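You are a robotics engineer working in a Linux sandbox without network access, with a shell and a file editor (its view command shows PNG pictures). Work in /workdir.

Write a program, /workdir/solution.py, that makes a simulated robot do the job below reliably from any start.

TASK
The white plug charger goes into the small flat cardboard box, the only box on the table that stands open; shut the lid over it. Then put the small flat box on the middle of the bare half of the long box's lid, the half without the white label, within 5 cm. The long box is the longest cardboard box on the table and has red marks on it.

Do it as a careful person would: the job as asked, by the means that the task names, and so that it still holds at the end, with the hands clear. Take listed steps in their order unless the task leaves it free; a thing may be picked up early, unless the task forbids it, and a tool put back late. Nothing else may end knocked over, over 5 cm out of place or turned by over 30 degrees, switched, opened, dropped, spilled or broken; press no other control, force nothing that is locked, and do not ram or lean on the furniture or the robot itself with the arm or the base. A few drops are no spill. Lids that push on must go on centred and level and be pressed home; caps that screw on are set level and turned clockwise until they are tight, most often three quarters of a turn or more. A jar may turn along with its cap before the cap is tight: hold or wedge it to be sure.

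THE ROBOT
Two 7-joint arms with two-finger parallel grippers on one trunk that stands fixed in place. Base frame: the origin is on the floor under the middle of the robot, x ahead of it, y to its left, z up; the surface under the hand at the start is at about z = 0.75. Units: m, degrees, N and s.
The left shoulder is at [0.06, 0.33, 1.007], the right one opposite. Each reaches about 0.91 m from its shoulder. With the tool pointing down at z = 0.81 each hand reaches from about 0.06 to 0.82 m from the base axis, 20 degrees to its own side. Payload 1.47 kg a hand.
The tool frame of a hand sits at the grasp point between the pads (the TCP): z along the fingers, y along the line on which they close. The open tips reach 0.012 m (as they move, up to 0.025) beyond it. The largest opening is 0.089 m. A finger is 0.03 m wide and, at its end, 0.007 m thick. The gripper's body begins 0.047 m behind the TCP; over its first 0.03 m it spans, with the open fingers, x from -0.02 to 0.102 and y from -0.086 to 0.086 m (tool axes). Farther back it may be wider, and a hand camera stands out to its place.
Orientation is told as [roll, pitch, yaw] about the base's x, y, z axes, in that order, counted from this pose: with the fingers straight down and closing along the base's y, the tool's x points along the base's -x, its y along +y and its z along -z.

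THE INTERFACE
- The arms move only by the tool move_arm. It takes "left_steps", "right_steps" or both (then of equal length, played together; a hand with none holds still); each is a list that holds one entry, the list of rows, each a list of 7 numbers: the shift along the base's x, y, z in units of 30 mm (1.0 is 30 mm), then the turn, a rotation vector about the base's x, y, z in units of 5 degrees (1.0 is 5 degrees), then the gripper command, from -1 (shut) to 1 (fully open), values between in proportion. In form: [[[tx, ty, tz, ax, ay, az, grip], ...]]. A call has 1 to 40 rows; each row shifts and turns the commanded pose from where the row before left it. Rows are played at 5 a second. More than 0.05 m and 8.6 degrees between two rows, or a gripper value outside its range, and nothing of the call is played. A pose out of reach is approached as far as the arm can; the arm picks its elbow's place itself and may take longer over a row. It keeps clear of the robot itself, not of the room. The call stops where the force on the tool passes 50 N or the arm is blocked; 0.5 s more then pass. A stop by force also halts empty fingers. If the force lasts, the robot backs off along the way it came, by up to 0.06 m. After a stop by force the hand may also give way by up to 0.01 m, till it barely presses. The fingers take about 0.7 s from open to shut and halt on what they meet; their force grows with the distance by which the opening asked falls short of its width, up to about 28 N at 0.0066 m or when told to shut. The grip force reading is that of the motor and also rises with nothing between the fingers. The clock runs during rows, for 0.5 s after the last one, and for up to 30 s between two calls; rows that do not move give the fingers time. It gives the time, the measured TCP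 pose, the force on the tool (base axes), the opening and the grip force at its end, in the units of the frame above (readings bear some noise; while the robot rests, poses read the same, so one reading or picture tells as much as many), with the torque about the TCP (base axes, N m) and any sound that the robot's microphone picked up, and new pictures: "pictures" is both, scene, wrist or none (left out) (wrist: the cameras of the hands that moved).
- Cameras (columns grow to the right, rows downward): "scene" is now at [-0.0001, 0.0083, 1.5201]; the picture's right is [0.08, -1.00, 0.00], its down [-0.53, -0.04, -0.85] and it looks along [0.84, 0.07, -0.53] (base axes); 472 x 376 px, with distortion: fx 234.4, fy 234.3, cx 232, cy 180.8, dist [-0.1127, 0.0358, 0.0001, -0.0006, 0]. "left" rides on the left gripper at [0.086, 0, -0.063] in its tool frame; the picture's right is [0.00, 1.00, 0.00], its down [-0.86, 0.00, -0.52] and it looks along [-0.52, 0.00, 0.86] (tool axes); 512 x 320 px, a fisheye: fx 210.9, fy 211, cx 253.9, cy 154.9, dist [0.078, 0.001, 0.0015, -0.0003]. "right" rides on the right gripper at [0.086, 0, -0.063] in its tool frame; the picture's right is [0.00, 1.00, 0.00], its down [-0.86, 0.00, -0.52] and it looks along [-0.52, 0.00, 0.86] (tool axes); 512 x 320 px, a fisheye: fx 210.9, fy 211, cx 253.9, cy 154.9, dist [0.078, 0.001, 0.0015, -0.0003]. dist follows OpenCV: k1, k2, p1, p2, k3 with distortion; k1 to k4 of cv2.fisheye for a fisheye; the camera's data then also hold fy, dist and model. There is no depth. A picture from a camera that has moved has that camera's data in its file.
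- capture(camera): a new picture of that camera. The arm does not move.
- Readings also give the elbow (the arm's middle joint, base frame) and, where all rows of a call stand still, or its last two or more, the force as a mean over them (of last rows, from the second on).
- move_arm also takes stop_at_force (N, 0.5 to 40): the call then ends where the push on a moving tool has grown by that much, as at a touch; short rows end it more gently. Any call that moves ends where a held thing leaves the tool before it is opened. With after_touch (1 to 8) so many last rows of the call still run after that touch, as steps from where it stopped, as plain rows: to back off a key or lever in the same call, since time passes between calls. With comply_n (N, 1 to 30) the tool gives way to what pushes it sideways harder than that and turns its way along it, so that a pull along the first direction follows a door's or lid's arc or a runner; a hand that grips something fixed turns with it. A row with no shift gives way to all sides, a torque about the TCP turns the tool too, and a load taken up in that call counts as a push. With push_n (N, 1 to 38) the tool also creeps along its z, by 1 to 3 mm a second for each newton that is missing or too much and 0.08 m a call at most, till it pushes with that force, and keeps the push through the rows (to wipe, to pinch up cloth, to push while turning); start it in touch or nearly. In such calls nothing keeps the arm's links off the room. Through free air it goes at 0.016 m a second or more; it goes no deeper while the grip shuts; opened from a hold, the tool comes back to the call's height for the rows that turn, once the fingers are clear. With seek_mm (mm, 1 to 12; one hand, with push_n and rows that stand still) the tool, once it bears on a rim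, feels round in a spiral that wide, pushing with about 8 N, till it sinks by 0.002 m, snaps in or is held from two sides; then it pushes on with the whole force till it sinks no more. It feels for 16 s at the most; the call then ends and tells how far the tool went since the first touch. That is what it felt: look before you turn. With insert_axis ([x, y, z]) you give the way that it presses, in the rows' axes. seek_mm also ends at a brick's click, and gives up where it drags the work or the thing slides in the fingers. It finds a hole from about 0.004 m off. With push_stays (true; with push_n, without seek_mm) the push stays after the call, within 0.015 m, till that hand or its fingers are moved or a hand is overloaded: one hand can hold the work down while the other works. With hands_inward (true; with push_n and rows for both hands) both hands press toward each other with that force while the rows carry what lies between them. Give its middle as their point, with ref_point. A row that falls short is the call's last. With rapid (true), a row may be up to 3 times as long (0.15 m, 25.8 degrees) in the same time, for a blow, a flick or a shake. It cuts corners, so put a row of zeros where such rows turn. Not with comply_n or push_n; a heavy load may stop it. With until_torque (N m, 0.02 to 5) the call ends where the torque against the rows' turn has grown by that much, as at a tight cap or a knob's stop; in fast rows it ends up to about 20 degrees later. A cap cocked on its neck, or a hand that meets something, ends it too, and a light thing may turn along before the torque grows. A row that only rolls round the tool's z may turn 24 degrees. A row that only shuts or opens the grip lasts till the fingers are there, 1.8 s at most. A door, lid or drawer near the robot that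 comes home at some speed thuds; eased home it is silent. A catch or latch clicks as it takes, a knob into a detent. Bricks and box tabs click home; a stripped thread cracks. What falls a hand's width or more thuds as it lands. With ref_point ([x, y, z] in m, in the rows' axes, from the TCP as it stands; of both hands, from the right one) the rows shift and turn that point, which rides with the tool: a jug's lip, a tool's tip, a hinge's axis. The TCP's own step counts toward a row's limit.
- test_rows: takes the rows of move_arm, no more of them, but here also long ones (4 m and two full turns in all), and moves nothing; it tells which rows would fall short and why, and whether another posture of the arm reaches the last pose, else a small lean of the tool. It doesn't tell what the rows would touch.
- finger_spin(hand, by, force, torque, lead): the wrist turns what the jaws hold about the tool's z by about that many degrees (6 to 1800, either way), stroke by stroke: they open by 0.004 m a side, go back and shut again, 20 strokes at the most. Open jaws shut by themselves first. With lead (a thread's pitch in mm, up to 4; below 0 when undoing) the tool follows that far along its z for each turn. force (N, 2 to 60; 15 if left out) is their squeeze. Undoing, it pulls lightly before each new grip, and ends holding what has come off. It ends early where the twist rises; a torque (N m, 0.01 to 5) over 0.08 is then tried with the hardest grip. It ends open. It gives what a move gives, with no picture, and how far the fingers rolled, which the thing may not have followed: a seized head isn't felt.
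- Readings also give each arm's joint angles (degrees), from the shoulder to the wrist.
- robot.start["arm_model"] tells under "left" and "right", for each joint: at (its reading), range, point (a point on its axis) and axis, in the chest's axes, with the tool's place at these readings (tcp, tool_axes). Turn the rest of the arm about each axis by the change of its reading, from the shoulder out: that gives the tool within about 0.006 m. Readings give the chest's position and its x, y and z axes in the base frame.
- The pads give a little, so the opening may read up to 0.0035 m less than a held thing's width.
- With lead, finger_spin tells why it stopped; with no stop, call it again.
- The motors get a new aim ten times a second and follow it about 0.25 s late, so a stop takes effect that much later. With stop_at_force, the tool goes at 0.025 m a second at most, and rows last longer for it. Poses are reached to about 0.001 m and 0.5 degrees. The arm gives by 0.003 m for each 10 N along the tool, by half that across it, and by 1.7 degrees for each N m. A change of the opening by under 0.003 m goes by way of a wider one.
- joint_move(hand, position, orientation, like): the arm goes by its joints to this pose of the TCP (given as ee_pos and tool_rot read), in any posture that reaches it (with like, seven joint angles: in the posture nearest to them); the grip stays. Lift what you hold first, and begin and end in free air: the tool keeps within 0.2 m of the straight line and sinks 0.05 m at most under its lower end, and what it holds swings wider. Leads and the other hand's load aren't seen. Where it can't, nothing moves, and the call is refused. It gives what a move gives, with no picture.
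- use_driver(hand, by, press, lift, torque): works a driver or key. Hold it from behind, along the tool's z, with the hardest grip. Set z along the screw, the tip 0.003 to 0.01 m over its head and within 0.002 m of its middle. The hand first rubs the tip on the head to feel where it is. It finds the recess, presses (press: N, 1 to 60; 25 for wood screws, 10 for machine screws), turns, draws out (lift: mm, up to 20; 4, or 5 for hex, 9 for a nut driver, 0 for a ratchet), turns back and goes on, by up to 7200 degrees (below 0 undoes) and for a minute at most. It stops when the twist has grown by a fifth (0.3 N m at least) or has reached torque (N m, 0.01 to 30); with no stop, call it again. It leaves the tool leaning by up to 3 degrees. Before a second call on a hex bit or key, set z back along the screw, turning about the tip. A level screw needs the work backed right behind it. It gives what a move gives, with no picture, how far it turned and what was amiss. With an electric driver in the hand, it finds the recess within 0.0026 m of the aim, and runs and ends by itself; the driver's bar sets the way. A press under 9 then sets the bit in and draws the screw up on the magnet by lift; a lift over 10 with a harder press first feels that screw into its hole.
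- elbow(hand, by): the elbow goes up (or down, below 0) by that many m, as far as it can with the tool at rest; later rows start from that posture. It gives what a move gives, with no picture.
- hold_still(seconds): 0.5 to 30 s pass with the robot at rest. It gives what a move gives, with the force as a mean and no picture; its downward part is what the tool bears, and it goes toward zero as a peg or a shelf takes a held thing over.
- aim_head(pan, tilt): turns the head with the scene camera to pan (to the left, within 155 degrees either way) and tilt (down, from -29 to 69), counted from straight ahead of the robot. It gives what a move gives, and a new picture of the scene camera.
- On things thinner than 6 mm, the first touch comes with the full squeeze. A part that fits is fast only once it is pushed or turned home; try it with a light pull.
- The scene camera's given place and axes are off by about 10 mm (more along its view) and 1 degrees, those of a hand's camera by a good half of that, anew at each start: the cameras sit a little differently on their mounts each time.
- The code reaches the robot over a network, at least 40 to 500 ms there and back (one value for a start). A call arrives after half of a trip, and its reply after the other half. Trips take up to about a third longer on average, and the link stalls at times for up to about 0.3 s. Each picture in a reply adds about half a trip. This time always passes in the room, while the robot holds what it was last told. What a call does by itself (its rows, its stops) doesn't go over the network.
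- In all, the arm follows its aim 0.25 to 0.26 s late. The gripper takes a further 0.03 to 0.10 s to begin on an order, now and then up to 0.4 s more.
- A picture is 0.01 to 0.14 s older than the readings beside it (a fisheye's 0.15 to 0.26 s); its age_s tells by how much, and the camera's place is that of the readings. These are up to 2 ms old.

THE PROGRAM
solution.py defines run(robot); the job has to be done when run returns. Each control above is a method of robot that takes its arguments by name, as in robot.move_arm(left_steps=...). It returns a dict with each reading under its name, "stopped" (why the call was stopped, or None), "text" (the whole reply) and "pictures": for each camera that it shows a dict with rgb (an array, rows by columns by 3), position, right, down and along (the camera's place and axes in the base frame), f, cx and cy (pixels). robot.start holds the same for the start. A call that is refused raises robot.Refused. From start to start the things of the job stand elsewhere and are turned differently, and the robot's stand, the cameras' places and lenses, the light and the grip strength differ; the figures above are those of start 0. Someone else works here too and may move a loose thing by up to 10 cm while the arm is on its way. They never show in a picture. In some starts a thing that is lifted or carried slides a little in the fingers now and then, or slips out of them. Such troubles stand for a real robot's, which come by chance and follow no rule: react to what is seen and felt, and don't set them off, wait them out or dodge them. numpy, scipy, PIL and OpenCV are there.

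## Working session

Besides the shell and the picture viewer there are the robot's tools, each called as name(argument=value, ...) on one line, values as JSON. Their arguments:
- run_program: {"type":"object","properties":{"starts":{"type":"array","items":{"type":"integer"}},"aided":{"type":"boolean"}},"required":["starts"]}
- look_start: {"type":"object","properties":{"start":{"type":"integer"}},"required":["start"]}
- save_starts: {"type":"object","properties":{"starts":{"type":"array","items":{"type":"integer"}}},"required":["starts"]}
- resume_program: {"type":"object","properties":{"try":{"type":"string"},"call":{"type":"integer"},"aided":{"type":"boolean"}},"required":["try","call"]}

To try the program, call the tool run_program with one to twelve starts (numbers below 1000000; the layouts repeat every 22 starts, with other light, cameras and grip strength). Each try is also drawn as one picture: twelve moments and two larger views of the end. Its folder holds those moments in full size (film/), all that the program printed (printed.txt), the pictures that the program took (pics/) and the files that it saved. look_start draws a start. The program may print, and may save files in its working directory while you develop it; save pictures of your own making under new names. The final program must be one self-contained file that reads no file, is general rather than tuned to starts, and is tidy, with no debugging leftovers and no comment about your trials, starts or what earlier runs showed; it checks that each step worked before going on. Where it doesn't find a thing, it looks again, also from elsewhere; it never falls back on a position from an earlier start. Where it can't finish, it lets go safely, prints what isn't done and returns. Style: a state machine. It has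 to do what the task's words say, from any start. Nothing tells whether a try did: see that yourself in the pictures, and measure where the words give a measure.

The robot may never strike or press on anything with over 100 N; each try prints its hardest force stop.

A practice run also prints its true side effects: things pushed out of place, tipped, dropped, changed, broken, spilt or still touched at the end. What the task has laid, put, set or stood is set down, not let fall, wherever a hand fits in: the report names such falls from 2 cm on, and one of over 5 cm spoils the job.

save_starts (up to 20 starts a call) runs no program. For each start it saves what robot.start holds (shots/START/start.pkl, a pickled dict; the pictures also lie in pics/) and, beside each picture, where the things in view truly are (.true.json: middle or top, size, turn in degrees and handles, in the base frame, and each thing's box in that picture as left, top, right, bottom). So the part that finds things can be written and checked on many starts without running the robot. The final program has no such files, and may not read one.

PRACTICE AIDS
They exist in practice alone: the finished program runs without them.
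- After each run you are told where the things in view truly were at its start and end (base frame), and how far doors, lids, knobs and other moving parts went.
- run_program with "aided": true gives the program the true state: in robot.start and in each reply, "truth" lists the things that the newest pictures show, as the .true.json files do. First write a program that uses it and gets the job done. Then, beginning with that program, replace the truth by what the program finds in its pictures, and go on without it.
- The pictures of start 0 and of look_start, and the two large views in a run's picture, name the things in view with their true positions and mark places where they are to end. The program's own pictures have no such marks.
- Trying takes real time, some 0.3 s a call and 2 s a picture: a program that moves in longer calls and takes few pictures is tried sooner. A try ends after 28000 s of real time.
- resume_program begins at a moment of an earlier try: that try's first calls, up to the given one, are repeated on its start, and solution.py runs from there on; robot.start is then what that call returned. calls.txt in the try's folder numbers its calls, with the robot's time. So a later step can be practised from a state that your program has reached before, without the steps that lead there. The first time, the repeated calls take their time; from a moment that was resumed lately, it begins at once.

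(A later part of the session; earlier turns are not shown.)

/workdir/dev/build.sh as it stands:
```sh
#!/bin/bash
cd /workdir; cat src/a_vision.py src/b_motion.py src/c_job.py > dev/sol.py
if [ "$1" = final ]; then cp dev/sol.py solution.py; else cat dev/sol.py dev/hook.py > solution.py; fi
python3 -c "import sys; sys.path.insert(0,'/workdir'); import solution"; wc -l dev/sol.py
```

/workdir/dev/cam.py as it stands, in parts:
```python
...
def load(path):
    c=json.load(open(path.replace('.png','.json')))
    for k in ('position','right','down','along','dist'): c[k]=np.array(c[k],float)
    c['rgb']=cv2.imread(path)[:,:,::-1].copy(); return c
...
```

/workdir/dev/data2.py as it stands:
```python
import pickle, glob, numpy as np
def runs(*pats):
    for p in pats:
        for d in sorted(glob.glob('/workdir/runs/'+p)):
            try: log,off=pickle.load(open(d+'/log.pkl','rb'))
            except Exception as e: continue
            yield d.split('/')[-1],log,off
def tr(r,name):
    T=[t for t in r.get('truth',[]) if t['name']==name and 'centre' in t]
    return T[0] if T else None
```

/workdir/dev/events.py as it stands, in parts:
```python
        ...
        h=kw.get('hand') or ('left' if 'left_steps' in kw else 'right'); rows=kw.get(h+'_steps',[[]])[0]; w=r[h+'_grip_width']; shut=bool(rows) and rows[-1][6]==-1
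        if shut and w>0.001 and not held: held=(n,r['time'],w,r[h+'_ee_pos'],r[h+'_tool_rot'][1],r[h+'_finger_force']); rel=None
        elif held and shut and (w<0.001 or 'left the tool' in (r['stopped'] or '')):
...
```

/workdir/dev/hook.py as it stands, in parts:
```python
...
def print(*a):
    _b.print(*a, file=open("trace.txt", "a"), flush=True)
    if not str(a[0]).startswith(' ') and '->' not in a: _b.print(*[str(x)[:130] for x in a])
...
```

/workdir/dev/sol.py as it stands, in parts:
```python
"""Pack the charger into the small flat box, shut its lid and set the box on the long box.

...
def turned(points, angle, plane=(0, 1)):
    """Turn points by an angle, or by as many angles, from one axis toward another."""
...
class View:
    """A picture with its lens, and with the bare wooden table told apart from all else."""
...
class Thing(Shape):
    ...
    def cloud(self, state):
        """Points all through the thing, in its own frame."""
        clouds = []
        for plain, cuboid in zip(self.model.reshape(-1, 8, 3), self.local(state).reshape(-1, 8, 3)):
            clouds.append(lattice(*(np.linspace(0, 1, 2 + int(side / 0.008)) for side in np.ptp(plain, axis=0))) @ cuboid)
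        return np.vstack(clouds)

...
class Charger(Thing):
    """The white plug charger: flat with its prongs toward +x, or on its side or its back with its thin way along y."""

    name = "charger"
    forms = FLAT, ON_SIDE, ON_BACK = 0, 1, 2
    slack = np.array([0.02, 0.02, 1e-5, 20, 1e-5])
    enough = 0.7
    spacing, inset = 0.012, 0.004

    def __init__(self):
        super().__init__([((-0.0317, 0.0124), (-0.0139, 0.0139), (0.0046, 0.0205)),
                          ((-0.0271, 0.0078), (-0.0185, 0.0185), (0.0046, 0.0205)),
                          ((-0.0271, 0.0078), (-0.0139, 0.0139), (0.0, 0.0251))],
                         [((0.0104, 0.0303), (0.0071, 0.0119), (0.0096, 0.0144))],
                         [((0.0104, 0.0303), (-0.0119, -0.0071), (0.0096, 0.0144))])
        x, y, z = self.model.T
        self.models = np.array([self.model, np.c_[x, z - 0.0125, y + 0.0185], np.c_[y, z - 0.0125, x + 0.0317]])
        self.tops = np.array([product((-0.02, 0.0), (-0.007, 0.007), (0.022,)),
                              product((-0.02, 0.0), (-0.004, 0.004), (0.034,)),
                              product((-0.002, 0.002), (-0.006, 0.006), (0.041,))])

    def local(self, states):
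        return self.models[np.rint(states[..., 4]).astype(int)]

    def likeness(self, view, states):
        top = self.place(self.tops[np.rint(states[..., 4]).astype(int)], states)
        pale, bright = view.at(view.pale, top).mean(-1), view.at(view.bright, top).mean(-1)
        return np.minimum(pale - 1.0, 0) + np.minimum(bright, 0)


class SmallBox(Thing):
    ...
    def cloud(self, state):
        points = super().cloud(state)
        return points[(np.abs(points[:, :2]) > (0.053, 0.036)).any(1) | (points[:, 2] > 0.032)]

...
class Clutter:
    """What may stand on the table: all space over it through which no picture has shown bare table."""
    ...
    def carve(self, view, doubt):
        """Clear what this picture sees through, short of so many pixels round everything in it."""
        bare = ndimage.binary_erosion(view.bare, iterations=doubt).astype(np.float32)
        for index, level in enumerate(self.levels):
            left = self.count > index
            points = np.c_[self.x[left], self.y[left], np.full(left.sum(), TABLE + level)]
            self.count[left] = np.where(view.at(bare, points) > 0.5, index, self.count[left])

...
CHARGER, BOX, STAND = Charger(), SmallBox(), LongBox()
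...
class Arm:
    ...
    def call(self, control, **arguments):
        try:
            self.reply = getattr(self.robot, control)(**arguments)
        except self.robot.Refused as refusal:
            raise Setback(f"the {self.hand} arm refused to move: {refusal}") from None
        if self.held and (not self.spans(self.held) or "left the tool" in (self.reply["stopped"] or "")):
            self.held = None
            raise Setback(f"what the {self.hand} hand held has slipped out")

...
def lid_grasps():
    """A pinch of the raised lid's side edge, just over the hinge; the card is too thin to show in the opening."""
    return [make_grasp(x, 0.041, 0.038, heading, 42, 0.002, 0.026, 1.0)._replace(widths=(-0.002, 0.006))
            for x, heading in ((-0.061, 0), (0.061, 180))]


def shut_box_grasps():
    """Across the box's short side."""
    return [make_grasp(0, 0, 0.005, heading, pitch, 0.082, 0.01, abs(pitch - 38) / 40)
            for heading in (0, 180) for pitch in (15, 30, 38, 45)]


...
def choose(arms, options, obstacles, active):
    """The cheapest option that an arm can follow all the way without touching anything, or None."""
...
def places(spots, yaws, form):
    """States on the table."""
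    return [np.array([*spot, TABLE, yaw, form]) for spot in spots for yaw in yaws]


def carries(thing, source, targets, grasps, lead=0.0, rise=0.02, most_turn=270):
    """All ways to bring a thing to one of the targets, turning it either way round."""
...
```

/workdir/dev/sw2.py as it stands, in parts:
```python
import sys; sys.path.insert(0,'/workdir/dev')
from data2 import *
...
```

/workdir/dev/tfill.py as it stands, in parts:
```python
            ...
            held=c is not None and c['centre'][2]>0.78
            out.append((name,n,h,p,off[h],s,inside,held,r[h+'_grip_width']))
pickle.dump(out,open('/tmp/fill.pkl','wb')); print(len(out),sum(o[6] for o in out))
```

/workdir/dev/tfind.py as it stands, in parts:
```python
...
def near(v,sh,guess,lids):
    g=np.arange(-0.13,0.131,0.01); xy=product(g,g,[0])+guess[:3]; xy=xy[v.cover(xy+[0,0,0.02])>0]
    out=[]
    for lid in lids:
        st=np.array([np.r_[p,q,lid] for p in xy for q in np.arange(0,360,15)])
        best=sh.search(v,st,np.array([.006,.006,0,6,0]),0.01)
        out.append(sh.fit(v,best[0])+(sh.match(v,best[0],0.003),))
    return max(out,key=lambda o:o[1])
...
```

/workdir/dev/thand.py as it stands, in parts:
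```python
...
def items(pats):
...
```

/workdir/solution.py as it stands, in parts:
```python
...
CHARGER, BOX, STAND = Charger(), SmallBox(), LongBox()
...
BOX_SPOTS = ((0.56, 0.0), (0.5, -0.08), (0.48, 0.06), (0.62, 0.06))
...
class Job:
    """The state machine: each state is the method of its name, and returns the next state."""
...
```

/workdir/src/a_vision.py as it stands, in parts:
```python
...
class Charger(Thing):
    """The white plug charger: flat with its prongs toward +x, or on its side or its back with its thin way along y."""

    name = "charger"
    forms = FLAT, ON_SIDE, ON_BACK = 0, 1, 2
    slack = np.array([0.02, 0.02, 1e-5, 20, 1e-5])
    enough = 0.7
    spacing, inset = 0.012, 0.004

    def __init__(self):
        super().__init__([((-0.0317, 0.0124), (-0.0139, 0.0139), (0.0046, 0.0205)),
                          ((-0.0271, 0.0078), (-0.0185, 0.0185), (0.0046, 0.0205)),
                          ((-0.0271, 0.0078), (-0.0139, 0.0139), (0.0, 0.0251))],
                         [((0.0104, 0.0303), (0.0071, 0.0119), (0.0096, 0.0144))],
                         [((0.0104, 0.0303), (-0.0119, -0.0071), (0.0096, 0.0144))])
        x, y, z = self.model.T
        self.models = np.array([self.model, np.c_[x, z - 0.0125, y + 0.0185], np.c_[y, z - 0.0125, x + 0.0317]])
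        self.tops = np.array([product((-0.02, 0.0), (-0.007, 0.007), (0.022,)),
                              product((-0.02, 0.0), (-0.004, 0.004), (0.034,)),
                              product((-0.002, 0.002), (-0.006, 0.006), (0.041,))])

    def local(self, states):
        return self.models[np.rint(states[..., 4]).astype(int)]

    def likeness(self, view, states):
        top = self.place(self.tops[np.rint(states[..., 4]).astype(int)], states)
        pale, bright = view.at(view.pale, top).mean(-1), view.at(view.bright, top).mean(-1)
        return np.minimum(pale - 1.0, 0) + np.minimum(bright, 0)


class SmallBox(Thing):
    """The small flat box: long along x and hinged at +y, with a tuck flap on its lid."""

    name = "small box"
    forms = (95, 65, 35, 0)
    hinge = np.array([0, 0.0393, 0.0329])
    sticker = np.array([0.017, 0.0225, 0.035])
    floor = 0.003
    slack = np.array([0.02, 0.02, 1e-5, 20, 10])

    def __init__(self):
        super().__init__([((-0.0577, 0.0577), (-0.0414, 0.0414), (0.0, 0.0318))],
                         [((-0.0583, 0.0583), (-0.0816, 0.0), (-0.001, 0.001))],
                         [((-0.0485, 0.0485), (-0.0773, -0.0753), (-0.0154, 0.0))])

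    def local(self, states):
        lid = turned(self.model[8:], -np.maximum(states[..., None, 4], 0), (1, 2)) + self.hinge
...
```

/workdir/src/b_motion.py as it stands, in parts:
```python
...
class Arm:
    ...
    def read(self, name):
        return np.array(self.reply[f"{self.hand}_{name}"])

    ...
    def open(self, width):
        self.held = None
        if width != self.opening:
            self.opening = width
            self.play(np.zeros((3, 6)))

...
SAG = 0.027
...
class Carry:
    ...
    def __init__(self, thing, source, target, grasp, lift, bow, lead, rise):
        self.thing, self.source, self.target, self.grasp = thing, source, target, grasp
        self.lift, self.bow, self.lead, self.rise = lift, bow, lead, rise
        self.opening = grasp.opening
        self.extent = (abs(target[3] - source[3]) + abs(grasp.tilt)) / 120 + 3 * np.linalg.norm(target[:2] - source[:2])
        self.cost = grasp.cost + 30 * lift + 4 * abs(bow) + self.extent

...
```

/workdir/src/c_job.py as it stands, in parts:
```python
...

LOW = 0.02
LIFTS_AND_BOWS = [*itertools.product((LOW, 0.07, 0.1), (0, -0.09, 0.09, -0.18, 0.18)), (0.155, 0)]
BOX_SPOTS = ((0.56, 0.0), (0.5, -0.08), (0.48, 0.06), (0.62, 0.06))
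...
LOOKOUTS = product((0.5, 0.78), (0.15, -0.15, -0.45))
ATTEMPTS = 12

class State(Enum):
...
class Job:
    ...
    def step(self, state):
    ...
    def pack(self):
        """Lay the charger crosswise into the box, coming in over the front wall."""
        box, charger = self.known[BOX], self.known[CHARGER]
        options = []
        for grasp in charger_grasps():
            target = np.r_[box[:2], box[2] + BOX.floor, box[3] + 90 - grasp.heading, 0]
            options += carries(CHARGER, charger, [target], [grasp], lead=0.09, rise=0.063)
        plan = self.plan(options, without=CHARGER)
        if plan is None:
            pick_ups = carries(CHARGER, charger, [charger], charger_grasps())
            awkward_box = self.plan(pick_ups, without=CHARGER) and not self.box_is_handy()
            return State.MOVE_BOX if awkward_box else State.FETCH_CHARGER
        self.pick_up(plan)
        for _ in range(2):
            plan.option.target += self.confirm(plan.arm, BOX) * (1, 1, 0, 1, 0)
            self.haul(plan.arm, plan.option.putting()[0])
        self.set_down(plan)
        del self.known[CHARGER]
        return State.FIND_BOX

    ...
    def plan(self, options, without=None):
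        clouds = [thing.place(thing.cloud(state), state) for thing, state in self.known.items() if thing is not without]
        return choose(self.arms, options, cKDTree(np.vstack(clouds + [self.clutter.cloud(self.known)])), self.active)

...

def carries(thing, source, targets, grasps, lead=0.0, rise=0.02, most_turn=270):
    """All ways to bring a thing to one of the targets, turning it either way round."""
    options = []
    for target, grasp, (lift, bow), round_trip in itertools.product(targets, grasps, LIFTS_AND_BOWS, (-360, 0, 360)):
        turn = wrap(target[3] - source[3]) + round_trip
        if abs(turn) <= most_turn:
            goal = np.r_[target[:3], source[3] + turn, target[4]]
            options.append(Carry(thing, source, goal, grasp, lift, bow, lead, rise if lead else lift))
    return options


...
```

```bash
cd /workdir && cat > dev/carries.py <<'E'
import sys,re; sys.path.insert(0,'/workdir/dev')
from data2 import *
for name,log,off in runs(*sys.argv[1:]):
    out=[]; cur=None
    for i,(n,ctl,kw,r) in enumerate(log):
        for h in ('left','right'):
            if h+'_steps' not in kw: continue
            g=kw[h+'_steps'][0][-1][6]; w=r[h+'_grip_width']; p=np.array(r[h+'_ee_pos'])
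            if cur is None and g==-1 and r[h+'_finger_force']>10 and w>0.002 and p[2]<0.8 and i and log[i-1][2].get(h+'_steps',[[[0]*7]])[0][-1][6]>-1:
                nm='plug charger' if 0.015<w<0.07 else 'small flat box'; t=tr(r,nm)
                cur=dict(nm=nm,t0=r['time'],dz=t and t['centre'][2]-p[2],d=0,p=p,ev=[],tp=r['time'],dp=0,t=r['time'])
            elif cur:
                cur['d']+=np.linalg.norm(p-cur['p']); cur['p']=p; t=tr(r,cur['nm'])
                if g>-1 : 
                    out.append('%s%.0fs/%.0fcm%s'%(cur['nm'][0].replace('p','C').replace('s','B'),cur['t']-cur['t0'],cur['d']*100,''.join(cur['ev']))); cur=None; continue
                if t and cur['dz'] is not None and abs(t['centre'][2]-p[2]-cur['dz'])>0.004 and not any('X' in e for e in cur['ev']) or (w<0.002 and not any('X' in e for e in cur['ev'])):
                    s=(cur['dz']-(t['centre'][2]-p[2]))*1000 if t and cur['dz'] is not None else 0
                    cur['ev'].append('[%s%.0f @%.0f-%.0fs %.0f-%.0fcm]'%('X' if w<0.002 or r['stopped'] and 'left the' in r['stopped'] else '',s,cur['tp']-cur['t0'],r['time']-cur['t0'],cur['dp']*100,cur['d']*100))
                    if t: cur['dz']=t['centre'][2]-p[2]
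                cur['tp']=cur['t']=r['time']; cur['dp']=cur['d']
    print(name,' '.join(out))
E
python3 dev/carries.py '01[0-37]*' '02[0134]*'
```

```text
010_start0 B14s/23cm C21s/62cm B10s/4cm B16s/48cm
010_start3 B16s/31cm C19s/33cm B16s/47cm
010_start5 C5s/23cm[X70 @2-5s 7-23cm] C21s/48cm B19s/69cm
010_start6 C14s/19cm C18s/35cm B20s/72cm
011_start1 C20s/43cm B20s/52cm
011_start10 C2s/7cm[X64 @0-2s 0-7cm]
011_start4 
011_start7 B19s/24cm C20s/45cm B22s/58cm
011_start8 C21s/63cm B24s/69cm
011_start9 C21s/43cm B22s/65cm
012_start10 C2s/7cm[X70 @0-2s 0-7cm] C2s/9cm[X94 @0-2s 0-9cm] B15s/25cm C4s/20cm[X21 @2-4s 2-20cm] C21s/52cm B21s/66cm
012_start22 
012_start23 C19s/44cm B18s/60cm
012_start24 C4s/12cm[X19 @2-4s 2-12cm] C3s/7cm[19 @0-2s 0-2cm][X1 @2-3s 2-7cm] C17s/27cm B19s/52cm
012_start25 B15s/19cm C18s/46cm B19s/59cm
012_start26 B16s/22cm[8 @12-14s 21-22cm] C24s/48cm B20s/56cm
012_start4 B16s/11cm C19s/41cm B21s/66cm
012_start7 B18s/33cm C20s/57cm B19s/58cm
013_start22 B22s/50cm C32s/62cm B17s/48cm
013_start27 C25s/55cm B20s/69cm
013_start28 C14s/19cm C25s/36cm B22s/72cm
013_start29 B14s/22cm[19 @6-10s 12-22cm] C7s/29cm[X20 @4-7s 15-29cm] C22s/31cm B15s/53cm[9 @1-4s 2-13cm]
013_start30 C26s/63cm B19s/68cm
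013_start31 C24s/46cm B19s/65cm
013_start32 C32s/76cm B23s/75cm
013_start44 
017_start10 C33s/82cm B22s/75cm
020_start45 C12s/30cm[5 @0-1s 0-2cm][4 @7-8s 29-29cm] C5s/16cm[X23 @1-5s 2-16cm] C31s/48cm
021_start49 C13s/16cm C29s/66cm
023_start45 C6s/29cm[X21 @4-6s 16-29cm] C17s/14cm[-15 @5-10s 7-7cm] C12s/20cm[-4 @4-6s 10-18cm] C30s/63cm
024_start67 C18s/19cm C18s/12cm[-28 @6-10s 7-7cm] C13s/39cm[20 @5-9s 16-29cm][X44 @11-13s 34-38cm] C5s/7cm[X20 @1-5s 2-6cm] C4s/5cm[X21 @1-4s 2-5cm] C15s/10cm[X67 @13-15s 5-10cm]
```

```bash
cd /workdir && grep -h "plan 288" runs/01[23]*/trace.txt | sed 's/.*), \(0\.[0-9]*\), \[0.*/\1/' | cut -c1-30 | sort | uniq -c; cat dev/tcover.py; cat dev/tmap.py
```

```text
      1    plan 288 0.2s None
      3    plan 288 0.6s None
      5    plan 288 0.7s None
      4    plan 288 0.8s None
      3    plan 288 0.9s None
      1    plan 288 1.1s None
     16 0.02
      4 0.07
      1 0.1
import sys,time,pickle; sys.path.insert(0,'/workdir/dev')
from sol import *
np.set_printoptions(precision=2,suppress=True,linewidth=200)
class Rb: start=pickle.load(open('/workdir/shots/0/start.pkl','rb'))
LAY=[(.729,-.095,85,.839,-.347,135,.77,-.61),(.544,.089,4,.725,-.1,180,.75,-.434),(.655,-.026,5,.572,-.284,113,.76,-.48),(.55,.13,87,.729,-.067,79,.76,-.39),(.511,-.07,96,.51,-.353,-155,.6,-.49),(.541,-.142,178,.708,-.26,124,.74,-.365),(.475,-.111,2,.761,-.251,97,.75,-.42),(.648,.096,179,.602,-.331,14,.9,-.46),(.537,-.16,-95,.702,-.464,-29,.69,-.61),(.51,-.07,0,.547,-.366,51,.63,-.52),(.523,-.204,-90,.804,-.285,57,.75,-.63)]
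def world(seed):
    rng=np.random.default_rng(seed); dx,dy=rng.choice([0,-.05]),rng.choice([0,.05])
    if seed<11: l=LAY[seed]; dx,dy=(0,0) if seed<2 else (-.05,.05)
    else:
        while True:
            l=(rng.uniform(.45,.74+dx),rng.uniform(-.25,.17),rng.integers(4)*90+rng.uniform(-12,12),rng.uniform(.47,.87),rng.uniform(-.52,-.03),rng.uniform(-180,180),rng.uniform(.55,.95),rng.uniform(-.65,-.35))
            if np.hypot(l[0]-l[3],l[1]-l[4])>.14 and np.hypot(l[6]-l[3],l[7]-l[4])>.11 and np.hypot(l[6]-l[0],l[7]-l[1])>.16 and (l[3]<.78+dx or l[4]<-.23+dy): break
    job=Job(Rb); c=job.clutter=Clutter(); c.count[:]=0; P=np.dstack([c.x,c.y])
    for x,y,sx,sy,yaw,h in ((.937,.012,.114,.192,-92,6),(.935,-.105,.114,.192,-92,6),(.999,.314,.153,.121,11,8),(.946,.157,.101,.254,-95,8)):
        q=np.abs(turned(P-(x+dx,y+dy),-yaw)); c.count[(q<(sx/2+.004,sy/2+.004)).all(-1)]=h
    c.count[np.hypot(c.x-l[6],c.y-l[7])<.064]=7
    job.known={BOX:np.array([l[0],l[1],.75,l[2],95]),CHARGER:np.array([l[3],l[4],.75,l[5],0])}
    return job,np.array([.946+dx,.157+dy,.75,-5,0]),l
if __name__=='__main__':
  for seed in range(int(sys.argv[1]),int(sys.argv[2])):
    job,stand,l=world(seed); out=[seed]; t=time.time()
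    def carry(plan,receiver=None):
        w=plan.option; job.known[w.thing]=w.target.copy(); job.active=plan.arm
        out.append('%s h%d p%d l%d b%d'%(plan.arm.hand[0],w.grasp.heading,w.grasp.pitch,w.lift*1000,w.bow*100))
    job.carry=carry
    def step(n):
        out.append('|'+n[:5]); return getattr(job,n)()
    try:
        for k in range(4):
            s=step('pack')
            if s is State.FIND_BOX: break
            step(s.name.lower())
        else: raise Setback('loop')
        p=job.plan([Sweep(job.known[BOX],h,q) for h in range(0,360,30) for q in (0,15,30)],without=BOX); out.append('|%s'%(p and '%s%d/%d'%(p.arm.hand[0],p.option.heading,p.option.pitch),))
        job.closed=True; job.known[BOX][4]=0; job.known[STAND]=stand
        for k in range(3):
            s=step('stack')
            if s is State.CHECK: break
            step(s.name.lower())
        else: raise Setback('loop')
    except Setback as e: out.append('FAIL '+str(e)+str(np.array(l)))
    print(*out,'%.0fs'%(time.time()-t),flush=True)
from tcover import *
import sol
def feas(job,th,st,grasps):
    job.known={th:st}
    opts=[Carry(th,st,st,g,0.02,0,0,0.02) for g in grasps]
    return job.plan(opts,without=th) is not None
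def run(th,grasps,form,xs,ys,yaws):
    job,stand,l=world(0); c=job.clutter; c.count[np.hypot(c.x-l[6],c.y-l[7])<.064]=0
    for x in xs[::-1]:
        print('x%.2f'%x,' '.join(''.join('.' if feas(job,th,np.array([x,y,.75,yaw,form]),grasps) else 'X' for yaw in yaws) for y in ys[::-1]),flush=True)
if __name__=='__main__':
    run(BOX,open_box_grasps(),95,np.array([.44,.6,.68,.72,.76]),np.arange(-.3,.25,.09),np.arange(0,360,30))
```

```bash
cd /workdir && python3 - <<'E'
def rep(a,b):
    global s
    assert s.count(a)==1,a
    s=s.replace(a,b)
s=open('src/b_motion.py').read()
rep("30 * lift","50 * lift")
open('src/b_motion.py','w').write(s)
s=open('src/c_job.py').read()
rep("LOW = 0.02\n","LOW = 0.008\n")
rep("ATTEMPTS = 12","ATTEMPTS = 16")
rep("lead=0.09, rise=0.063","lead=0.09, rise=0.048")
rep('''            return State.MOVE_BOX if awkward_box else State.FETCH_CHARGER
''','''            return State.MOVE_BOX if awkward_box else State.FETCH_CHARGER
        if plan.option.lift > LOW and self.visits[State.FETCH_CHARGER] < 2:
            return State.FETCH_CHARGER
''')
rep('''"""Lay the charger crosswise into the box, coming in over the front wall."""''','''"""Lay the charger crosswise into the box, coming in low and then over the front wall."""''')
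rep("lead=0.0, rise=0.02, most_turn=270","lead=0.0, rise=None, most_turn=270")
rep("rise if lead else lift","rise or lift")
open('src/c_job.py','w').write(s)
s=open('dev/tcover.py').read()
rep("    job.carry=carry\n","    job.set_down=carry; job.pick_up=job.haul=job.look=lambda *a:None; job.confirm=lambda *a:np.zeros(5); STAND.in_place=lambda *a:True\n")
rep("range(4):\n            s=step('pack')","range(6):\n            s=step('pack')")
open('dev/tcover.py','w').write(s)
E
grep -n "SAG" src/*.py; dev/build.sh; cd dev; OMP_NUM_THREADS=1 python3 tcover.py 0 11
```

```text
src/b_motion.py:264:SAG = 0.027
src/b_motion.py:361:        sagging, landing = load - ((0, 0), (0, 0), (SAG, 0)), load + ((0, 0), (0, 0), (0.015, 0))
src/c_job.py:286:        if height is None or height > SAG:
1226 dev/sol.py
0 |pack |move_ r h0 p25 l8 b0 |pack |fetch r h180 p30 l8 b0 |pack |fetch r h180 p10 l8 b0 |pack |fetch r h180 p10 l8 b0 |pack |fetch r h180 p10 l8 b0 |pack |fetch r h180 p10 l8 b0 FAIL loop[  0.73  -0.1   85.     0.84  -0.35 135.     0.77  -0.61] 28s
1 |pack |move_ r h0 p10 l8 b0 |pack |fetch r h180 p10 l8 b0 |pack |fetch r h180 p10 l8 b0 |pack |fetch r h180 p10 l8 b0 |pack |fetch r h180 p10 l8 b0 |pack |fetch r h180 p10 l8 b0 FAIL loop[  0.54   0.09   4.     0.72  -0.1  180.     0.75  -0.43] 44s
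2 |pack |move_ r h0 p10 l8 b0 |pack |fetch r h0 p10 l8 b0 |pack |fetch r h180 p10 l8 b0 |pack |fetch r h180 p10 l8 b0 |pack |fetch r h180 p10 l8 b0 |pack |fetch r h180 p10 l8 b0 FAIL loop[  0.66  -0.03   5.     0.57  -0.28 113.     0.76  -0.48] 47s
3 |pack |fetch r h270 p10 l8 b0 |pack |move_ r h0 p10 l8 b0 |pack |fetch r h0 p10 l8 b0 |pack |fetch r h0 p10 l8 b0 |pack |fetch r h0 p10 l8 b0 |pack |fetch r h180 p10 l8 b0 FAIL loop[ 0.55  0.13 87.    0.73 -0.07 79.    0.76 -0.39] 28s
4 |pack |move_ l h180 p10 l8 b0 |pack |fetch r h180 p10 l8 b0 |pack |fetch r h180 p10 l8 b0 |pack |fetch r h0 p10 l8 b0 |pack |fetch r h0 p10 l8 b0 |pack |fetch r h0 p10 l8 b0 FAIL loop[   0.51   -0.07   96.      0.51   -0.35 -155.      0.6    -0.49] 32s
5 |pack |move_ r h180 p10 l8 b0 |pack |fetch r h180 p10 l8 b0 |pack |fetch r h0 p10 l8 b0 |pack |fetch r h0 p10 l8 b0 |pack |fetch r h0 p10 l8 b0 |pack |fetch r h180 p10 l8 b0 FAIL loop[  0.54  -0.14 178.     0.71  -0.26 124.     0.74  -0.36] 30s
6 |pack |fetch r h270 p10 l8 b0 |pack |move_ r h0 p10 l8 b0 |pack |fetch r h0 p10 l8 b0 |pack |fetch r h0 p10 l8 b0 |pack |fetch r h0 p10 l8 b0 |pack |fetch r h180 p10 l8 b0 FAIL loop[ 0.47 -0.11  2.    0.76 -0.25 97.    0.75 -0.42] 23s
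7 |pack |move_ l h180 p10 l8 b0 |pack |fetch r h0 p10 l8 b0 |pack |fetch r h0 p10 l8 b0 |pack |fetch r h180 p10 l8 b0 |pack |fetch r h180 p10 l8 b0 |pack |fetch r h180 p10 l8 b0 FAIL loop[  0.65   0.1  179.     0.6   -0.33  14.     0.9   -0.46] 30s
8 |pack |move_ r h0 p10 l8 b0 |pack |fetch r h0 p10 l8 b0 |pack |fetch r h0 p10 l8 b0 |pack |fetch r h180 p10 l8 b0 |pack |fetch r h180 p10 l8 b0 |pack |fetch r h180 p10 l8 b0 FAIL loop[  0.54  -0.16 -95.     0.7   -0.46 -29.     0.69  -0.61] 37s
9 |pack |fetch r h180 p10 l8 b0 |pack |fetch r h180 p10 l8 b0 |pack |fetch r h180 p10 l8 b0 |pack |fetch r h180 p10 l8 b0 |pack |fetch r h180 p10 l8 b0 |pack |fetch r h180 p10 l8 b0 FAIL loop[ 0.51 -0.07  0.    0.55 -0.37 51.    0.63 -0.52] 38s
10 |pack |move_ r h0 p10 l8 b0 |pack |fetch r h0 p30 l8 b0 |pack |fetch r h0 p10 l8 b0 |pack |fetch r h0 p10 l8 b0 |pack |fetch r h0 p10 l8 b0 |pack |fetch r h180 p10 l8 b0 FAIL loop[  0.52  -0.2  -90.     0.8   -0.28  57.     0.75  -0.63] 25s
```

```bash
cd /workdir && python3 - <<'E'
def rep(a,b):
    global s
    assert s.count(a)==1,a
    s=s.replace(a,b)
s=open('src/b_motion.py').read()
rep("SAG = 0.027\n\n","")
rep("(SAG, 0)","(self.thing.sag, 0)")
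open('src/b_motion.py','w').write(s)
s=open('src/c_job.py').read()
rep("height > SAG","height > 0.027")
open('src/c_job.py','w').write(s)
s=open('src/a_vision.py').read()
rep('''    enough = 0.7
    spacing, inset''','''    enough, sag = 0.7, 0.009
    spacing, inset''')
rep('''    floor = 0.003
''','''    floor, sag = 0.003, 0.027
''')
open('src/a_vision.py','w').write(s)
E
dev/build.sh; cd dev; (OMP_NUM_THREADS=1 python3 tcover.py 0 11; OMP_NUM_THREADS=1 python3 tcover.py 11 30 | grep FAIL) & OMP_NUM_THREADS=1 python3 tcover.py 30 60 > /tmp/c.txt; wait; grep FAIL /tmp/c.txt; grep -c "l70\|l100\|l155" /tmp/c.txt
```

```text
1224 dev/sol.py
0 |pack |move_ r h0 p25 l8 b0 |pack r h180 p35 l8 b0 |l270/0 |stack l h0 p38 l8 b0 4s
1 |pack l h180 p35 l8 b0 |l270/0 |stack l h0 p38 l8 b0 3s
2 |pack r h0 p35 l8 b0 |r90/15 |stack l h0 p38 l8 b0 3s
3 |pack |fetch r h270 p10 l8 b0 |pack |move_ r h0 p10 l8 b0 |pack r h0 p35 l8 b0 |l270/0 |stack l h0 p30 l8 b0 8s
4 |pack |move_ l h180 p10 l8 b0 |pack r h180 p35 l8 b0 |r90/0 |stack l h0 p30 l8 b0 4s
5 |pack |fetch r h180 p10 l8 b0 |pack |fetch r h0 p10 l8 b0 |pack |fetch r h0 p10 l8 b0 |pack |fetch r h0 p10 l8 b0 |pack |fetch r h0 p10 l8 b0 |pack |fetch r h0 p10 l8 b0 FAIL loop[  0.54  -0.14 178.     0.71  -0.26 124.     0.74  -0.36] 20s
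6 |pack |fetch r h270 p10 l8 b0 |pack r h0 p35 l8 b0 |r90/0 |stack l h0 p30 l8 b0 4s
7 |pack |move_ l h180 p10 l8 b0 |pack r h0 p35 l8 b0 |r90/0 |stack l h0 p30 l8 b0 4s
8 |pack |fetch r h0 p10 l8 b0 |pack |fetch r h0 p10 l8 b0 |pack r h180 p35 l8 b9 |r90/0 |stack l h0 p38 l8 b0 5s
9 |pack r h0 p35 l8 b0 |r90/0 |stack l h0 p30 l8 b0 2s
10 |pack |fetch r h0 p30 l8 b0 |pack |fetch r h180 p10 l8 b0 |pack r h180 p35 l8 b9 |r90/0 |stack l h0 p38 l8 b0 6s
22 |pack |fetch r h0 p10 l8 b0 |pack |fetch r h180 p10 l8 b0 |pack |fetch r h180 p10 l8 b0 |pack |fetch r h180 p10 l8 b0 |pack |fetch r h180 p10 l8 b0 |pack |fetch r h180 p10 l8 b0 FAIL loop[  0.6   -0.23 179.46   0.6   -0.41 106.93   0.72  -0.62] 15s
27 |pack |fetch r h90 p10 l8 b9 |pack |fetch r h180 p10 l8 b0 |pack |fetch r h180 p10 l8 b0 |pack |fetch r h180 p10 l8 b0 |pack |fetch r h180 p10 l8 b0 |pack |fetch r h180 p10 l8 b0 FAIL loop[   0.54   -0.2   190.35    0.79   -0.52 -108.38    0.67   -0.37] 15s
30 |pack |fetch r h195 p30 l8 b-9 |pack |fetch r h180 p10 l8 b0 |pack |fetch r h180 p10 l8 b0 |pack |fetch r h180 p10 l8 b0 |pack |fetch r h180 p10 l8 b0 |pack |fetch r h180 p10 l8 b0 FAIL loop[   0.57   -0.21  186.78    0.82   -0.36 -140.55    0.71   -0.47] 28s
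43 |pack |fetch r h180 p10 l8 b0 |pack |fetch r h180 p10 l8 b0 |pack |fetch r h180 p10 l8 b0 |pack |fetch r h180 p10 l8 b0 |pack |fetch r h180 p10 l8 b0 |pack |fetch r h180 p10 l8 b0 FAIL loop[   0.48   -0.11  265.3     0.64   -0.32 -146.41    0.79   -0.63] 14s
1
```

```bash
cd /workdir && python3 - <<'E'
def rep(a,b):
    global s
    assert s.count(a)==1,a
    s=s.replace(a,b)
s=open('src/c_job.py').read()
rep('''        if plan.option.lift > LOW and self.visits[State.FETCH_CHARGER] < 2:
            return State.FETCH_CHARGER
''','')
rep('''        if plan is None:
            pick_ups''','''        rearrangements = self.visits[State.MOVE_BOX] + self.visits[State.FETCH_CHARGER]
        if plan is None or (plan.option.lift > LOW and rearrangements < 2):
            pick_ups''')
open('src/c_job.py','w').write(s)
s=open('dev/tcover.py').read()
rep("out.append('|'+n[:5]);","out.append('|'+n[:5]); job.visits[State[n.upper()]]+=1;")
open('dev/tcover.py','w').write(s)
E
dev/build.sh; cd dev; (OMP_NUM_THREADS=1 python3 tcover.py 0 11; OMP_NUM_THREADS=1 python3 tcover.py 11 55 >/tmp/c1.txt) & OMP_NUM_THREADS=1 python3 tcover.py 55 110 > /tmp/c.txt; wait; cat /tmp/c1.txt /tmp/c.txt | grep "FAIL\|l70\|l100\|l155\|None"
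```

```text
1223 dev/sol.py
0 |pack |move_ r h0 p25 l8 b0 |pack r h180 p35 l8 b0 |l270/0 |stack l h0 p38 l8 b0 4s
1 |pack l h180 p35 l8 b0 |l270/0 |stack l h0 p38 l8 b0 2s
2 |pack r h0 p35 l8 b0 |r90/15 |stack l h0 p38 l8 b0 3s
3 |pack |fetch r h270 p10 l8 b0 |pack |move_ r h0 p10 l8 b0 |pack r h0 p35 l8 b0 |l270/0 |stack l h0 p30 l8 b0 7s
4 |pack |move_ l h180 p10 l8 b0 |pack r h180 p35 l8 b0 |r90/0 |stack l h0 p30 l8 b0 4s
5 |pack |move_ r h180 p10 l8 b0 |pack r h180 p35 l8 b9 |r90/0 |stack l h0 p30 l8 b0 6s
6 |pack |fetch r h270 p10 l8 b0 |pack r h0 p35 l8 b0 |r90/0 |stack l h0 p30 l8 b0 3s
7 |pack |move_ l h180 p10 l8 b0 |pack r h0 p35 l8 b0 |r90/0 |stack l h0 p30 l8 b0 4s
8 |pack |move_ r h0 p10 l8 b0 |pack r h0 p35 l8 b0 |r90/0 |stack l h0 p30 l8 b0 5s
9 |pack r h0 p35 l8 b0 |r90/0 |stack l h0 p30 l8 b0 3s
10 |pack |move_ r h0 p10 l8 b0 |pack r h0 p35 l8 b0 |r90/0 |stack l h0 p30 l8 b0 5s
31 |pack r h180 p35 l8 b0 |r90/0 |stack l h0 p30 l100 b0 5s
89 |pack l h180 p35 l8 b0 |l270/0 |stack l h0 p30 l100 b9 5s
93 |pack |move_ r h0 p10 l8 b18 |pack l h180 p35 l8 b0 |l270/0 |stack l h0 p30 l70 b0 12s
```

```bash
cd /workdir && dev/build.sh; cat >> solution.py <<'E'
open_box_grasps = lambda: []
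Job.find_charger = lambda self: State.MOVE_BOX if np.linalg.norm(BOX_SPOTS - self.known[BOX][:2], axis=1).min() > 0.03 else State.GIVE_UP
ATTEMPTS = 3
E
```

```text
1223 dev/sol.py
```

run_program(starts=[46,51], aided=true)

```text
start 46: the program ran to its end; ended at 84 s after 36 calls; force stops 0; side effects: none; picture: runs/026_start46/film.png
truly, at the start (base frame, m): plug charger middle [0.572, -0.284, 0.762], turned 113.0 degrees; small flat box top [0.655, -0.026, 0.753], turned 5.0 degrees; small flat box lid middle [0.651, 0.016, 0.828], turned to 95.0 degrees (shut 0.0, open 170.0); small flat box middle [0.655, -0.026, 0.767], turned 5.0 degrees; bare front half of the long box lid top [0.831, 0.163, 0.831], turned -95.0 degrees; free end of the packing tape roll middle [0.748, -0.441, 0.774], turned to 0.0 degrees (shut -10.0, open 178.0); free end of the full spare tape roll middle [0.374, 0.539, 0.984], turned to 0.0 degrees (shut -10.0, open 178.0)
truly, at the end (base frame, m): plug charger middle [0.572, -0.284, 0.762], turned 113.0 degrees; small flat box top [0.509, -0.078, 0.753], turned 5.0 degrees; small flat box lid middle [0.506, -0.039, 0.828], turned to 90.1 degrees (shut 0.0, open 170.0); small flat box middle [0.509, -0.078, 0.767], turned 5.0 degrees; bare front half of the long box lid top [0.831, 0.163, 0.831], turned -95.0 degrees; free end of the full spare tape roll middle [0.374, 0.539, 0.984], turned to 0.0 degrees (shut -10.0, open 178.0); full spare tape roll middle [0.36, 0.6, 0.984], turned -90.0 degrees; flat adapter box lid middle [0.887, 0.016, 0.798], turned to -0.0 degrees (shut 0.0, open 170.0); gashed adapter box lid middle [0.886, -0.101, 0.798], turned to -0.0 degrees (shut 0.0, open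 170.0); flat adapter box middle [0.887, 0.012, 0.774], turned -92.0 degrees; gashed adapter box middle [0.885, -0.105, 0.774], turned -92.0 degrees; long box lid middle [0.896, 0.154, 0.829], turned to -0.0 degrees (shut 0.0, open 170.0)
truly, parts that move: small flat box lid turns from 0 (shut) to 170 (open) degrees: 95 at the start, 89.6 to 95 on the way, 90.1 at the end; free end of the packing tape roll turns from -10 (shut) to 178 (open) degrees: 0 at the start, 0 to 0 on the way, 0 at the end; free end of the full spare tape roll turns from -10 (shut) to 178 (open) degrees: 0 at the start, 0 to 0 on the way, 0 at the end; twelve volt two amp adapter box lid turns from 0 (shut) to 170 (open) degrees: -0 at the start, -0 to -0 on the way, -0 at the end; gashed adapter box lid turns from 0 (shut) to 170 (open) degrees: -0 at the start, -0 to -0 on the way, -0 at the end; flat adapter box lid turns from 0 (shut) to 170 (open) degrees: -0 at the start, -0 to -0 on the way, -0 at the end; long box lid turns from 0 (shut) to 170 (open) degrees: -0 at the start, -0 to -0 on the way, -0 at the end; small carton left end flap turns from 0 (shut) to 170 (open) degrees: 0 at the start, 0 to 0 on the way, 0 at the end
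MOVE_BOX: no hand can reach the small box
MOVE_BOX: no hand can reach the small box
Not done: the charger is not in the small box; the lid is not shut; the small box is not on the long box.

start 51: the program ran to its end; ended at 59 s after 27 calls; force stops 0; side effects: none; picture: runs/026_start51/film.png
truly, at the start (base frame, m): plug charger middle [0.602, -0.331, 0.762], turned 14.0 degrees; small flat box top [0.648, 0.096, 0.753], turned 179.0 degrees; small flat box lid middle [0.647, 0.053, 0.828], turned to 95.0 degrees (shut 0.0, open 170.0); small flat box middle [0.648, 0.096, 0.767], turned 179.0 degrees; bare front half of the long box lid top [0.831, 0.213, 0.831], turned -95.0 degrees
truly, at the end (base frame, m): plug charger middle [0.602, -0.331, 0.762], turned 14.0 degrees; small flat box top [0.622, 0.059, 0.753], turned 179.0 degrees; small flat box lid middle [0.621, 0.02, 0.828], turned to 89.8 degrees (shut 0.0, open 170.0); small flat box middle [0.622, 0.059, 0.767], turned 179.0 degrees; bare front half of the long box lid top [0.831, 0.213, 0.831], turned -95.0 degrees; flat adapter box lid middle [0.887, 0.066, 0.798], turned to -0.0 degrees (shut 0.0, open 170.0); gashed adapter box lid middle [0.886, -0.051, 0.798], turned to -0.0 degrees (shut 0.0, open 170.0); flat adapter box middle [0.887, 0.062, 0.774], turned -92.0 degrees; gashed adapter box middle [0.885, -0.055, 0.774], turned -92.0 degrees; long box lid middle [0.896, 0.204, 0.829], turned to -0.0 degrees (shut 0.0, open 170.0); long box middle [0.896, 0.207, 0.789], turned -95.0 degrees
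truly, parts that move: small flat box lid turns from 0 (shut) to 170 (open) degrees: 95 at the start, 89.2 to 95 on the way, 89.8 at the end; flat adapter box lid turns from 0 (shut) to 170 (open) degrees: -0 at the start, -0 to -0 on the way, -0 at the end; long box lid turns from 0 (shut) to 170 (open) degrees: -0 at the start, -0 to -0 on the way, -0 at the end; gashed adapter box lid turns from 0 (shut) to 170 (open) degrees: -0 at the start, -0 to -0 on the way, -0 at the end; small carton left end flap turns from 0 (shut) to 170 (open) degrees: 0 at the start, 0 to 0 on the way, 0 at the end
Not done: the charger is not in the small box; the lid is not shut; the small box is not on the long box.
```

```bash
cd /workdir && cut -c1-170 runs/026_start*/trace.txt
```

```text
SURVEY -> FIND_BOX call 4 t 9 cpu 0.2
   see 6 small box [ 0.654 -0.026  4.891 94.619] err -0.6 -0.2 -0.1 sh 0.91
FIND_BOX -> FIND_CHARGER call 6 t 15 cpu 2.9
FIND_CHARGER -> MOVE_BOX call 6 t 15 cpu 0.0
   plan 40 0.8s None
MOVE_BOX: no hand can reach the small box
SURVEY -> FIND_BOX call 8 t 20 cpu 0.1
   see 10 small box [ 0.655 -0.026  4.91  94.61 ] err -0.4 -0.2 -0.1 sh 0.89
FIND_BOX -> FIND_CHARGER call 10 t 26 cpu 2.2
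FIND_CHARGER -> MOVE_BOX call 10 t 26 cpu 0.0
   plan 40 0.8s None
MOVE_BOX: no hand can reach the small box
SURVEY -> FIND_BOX call 12 t 31 cpu 0.1
   see 14 small box [ 0.654 -0.025  4.926 94.662] err -0.5 0.6 -0.1 sh 0.88
FIND_BOX -> FIND_CHARGER call 14 t 38 cpu 2.5
FIND_CHARGER -> MOVE_BOX call 14 t 38 cpu 0.0
   plan 40 0.7s ('right', ((0, 42, 0.054), 0.008, [0.5, -0.08, 0.75, 4.93, 94.66]), [21.0, 4.0, 18.0, 126.0, -61.0, 27.0, 85.0])
   see 16 small box [ 0.654 -0.026  5.036 94.14 ] err -0.7 0.1 0.0 sh 0.91
   see 19 small box [ 0.654 -0.026  4.805 94.238] err -0.9 0.4 -0.2 sh 0.81
   see 21 small box [ 0.654 -0.026  4.729 94.38 ] err -1.0 0.2 -0.3 sh 0.76
   grasp 24 0.0028 24.7
   call 30 move_arm stopped in row 7 (right hand): FORCE 
   touch 30 0.008625706091319962 [-1.  -0.5  2. ]
MOVE_BOX -> FIND_BOX call 33 t 78 cpu 5.4
   see 36 small box [ 0.509 -0.078  4.121 89.923] err 0.4 0.1 -0.9 sh 0.92
FIND_BOX -> FIND_CHARGER call 36 t 83 cpu 0.4
Not done: the charger is not in the small box; the lid is not shut; the small box is not on the long box.
SURVEY -> FIND_BOX call 3 t 8 cpu 0.1
   see 5 small box [  0.647   0.095 178.239  94.855] err -1.3 -0.9 -0.8 sh 0.95
FIND_BOX -> FIND_CHARGER call 5 t 14 cpu 6.8
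FIND_CHARGER -> MOVE_BOX call 5 t 14 cpu 0.0
   plan 40 0.3s ('right', ((180, 42, 0.054), 0.008, [0.62, 0.06, 0.75, 178.24, 94.85]), [60.0, 11.0, -13.0, 116.0, -53.0, 36.0, 89.0])
   see 7 small box [  0.646   0.096 177.871  94.768] err -1.5 -0.4 -1.1 sh 0.92
   see 10 small box [  0.647   0.095 177.924  94.768] err -1.1 -0.5 -1.1 sh 0.83
   see 12 small box [  0.647   0.095 178.069  94.73 ] err -1.1 -1.0 -0.9 sh 0.78
   grasp 15 0.0028 24.7
   call 21 move_arm stopped in row 13 (right hand): FORCE 
   touch 21 2.5706091319910307e-05 [0.3 0.2 0.9]
MOVE_BOX -> FIND_BOX call 24 t 54 cpu 5.2
   see 27 small box [  0.621   0.058 178.04   89.796] err -1.1 -0.9 -1.0 sh 0.93
FIND_BOX -> FIND_CHARGER call 27 t 59 cpu 0.4
FIND_CHARGER -> GIVE_UP call 27 t 59 cpu 0.0
Not done: the charger is not in the small box; the lid is not shut; the small box is not on the long box.
```

```bash
cd /workdir && cat > /tmp/q.py <<'E'
import sys,pickle; sys.path.insert(0,'/workdir/dev')
from sol import *; from data2 import *
class Rb: start=pickle.load(open('/workdir/shots/0/start.pkl','rb'))
for pat,upto,box,gr in (('026_start46',6,[0.654,-0.026,.75,4.9,94.6],lid_grasps()),('011_start1',46,[.545,.088,.75,4,0],shut_box_grasps())):
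  for name,log,off in runs(pat):
    job=Job(Rb); job.clutter=Clutter(); box=np.array(box); job.known={BOX:box}
    for n,c,kw,r in log[:upto]:
        for h,p in r.get('pictures',{}).items(): job.clutter.carve(View(p) if h=='scene' else View(p,off[h]),6 if h=='scene' else 2)
    cl=job.clutter.cloud(job.known); loc=turned(cl-box[:3],-box[3]); near=loc[np.hypot(loc[:,0],loc[:,1])<0.13]
    print(name,len(near),near.min(0).round(3),near.max(0).round(3))
    opts=carries(BOX,box,places(BOX_SPOTS,[box[3]],box[4]),gr)
    print(' with clutter',job.plan(opts,without=BOX) is not None,' without what lies within 13 cm', choose(job.arms,opts,cKDTree(cl[np.hypot(loc[:,0],loc[:,1])>=0.13]),None) is not None)
E
grep -n "STACK\|SHUT" runs/011_start1/trace.txt; OMP_NUM_THREADS=1 python3 /tmp/q.py
```

```text
16:FIND_BOX -> SHUT call 30 t 65 cpu 0.2
21:SHUT -> FIND_BOX call 45 t 104 cpu 0.5
25:FIND_STAND -> STACK call 49 t 112 cpu 4.1
27:STACK -> MOVE_BOX call 49 t 112 cpu 4.5
34:FIND_STAND -> STACK call 56 t 151 cpu 4.2
43:STACK -> CHECK call 77 t 200 cpu 7.4
026_start46 371 [-0.049  0.049  0.01 ] [0.092 0.072 0.08 ]
 with clutter True  without what lies within 13 cm True
011_start1 83 [-0.066  0.054  0.01 ] [0.049 0.065 0.03 ]
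 with clutter False  without what lies within 13 cm True
```

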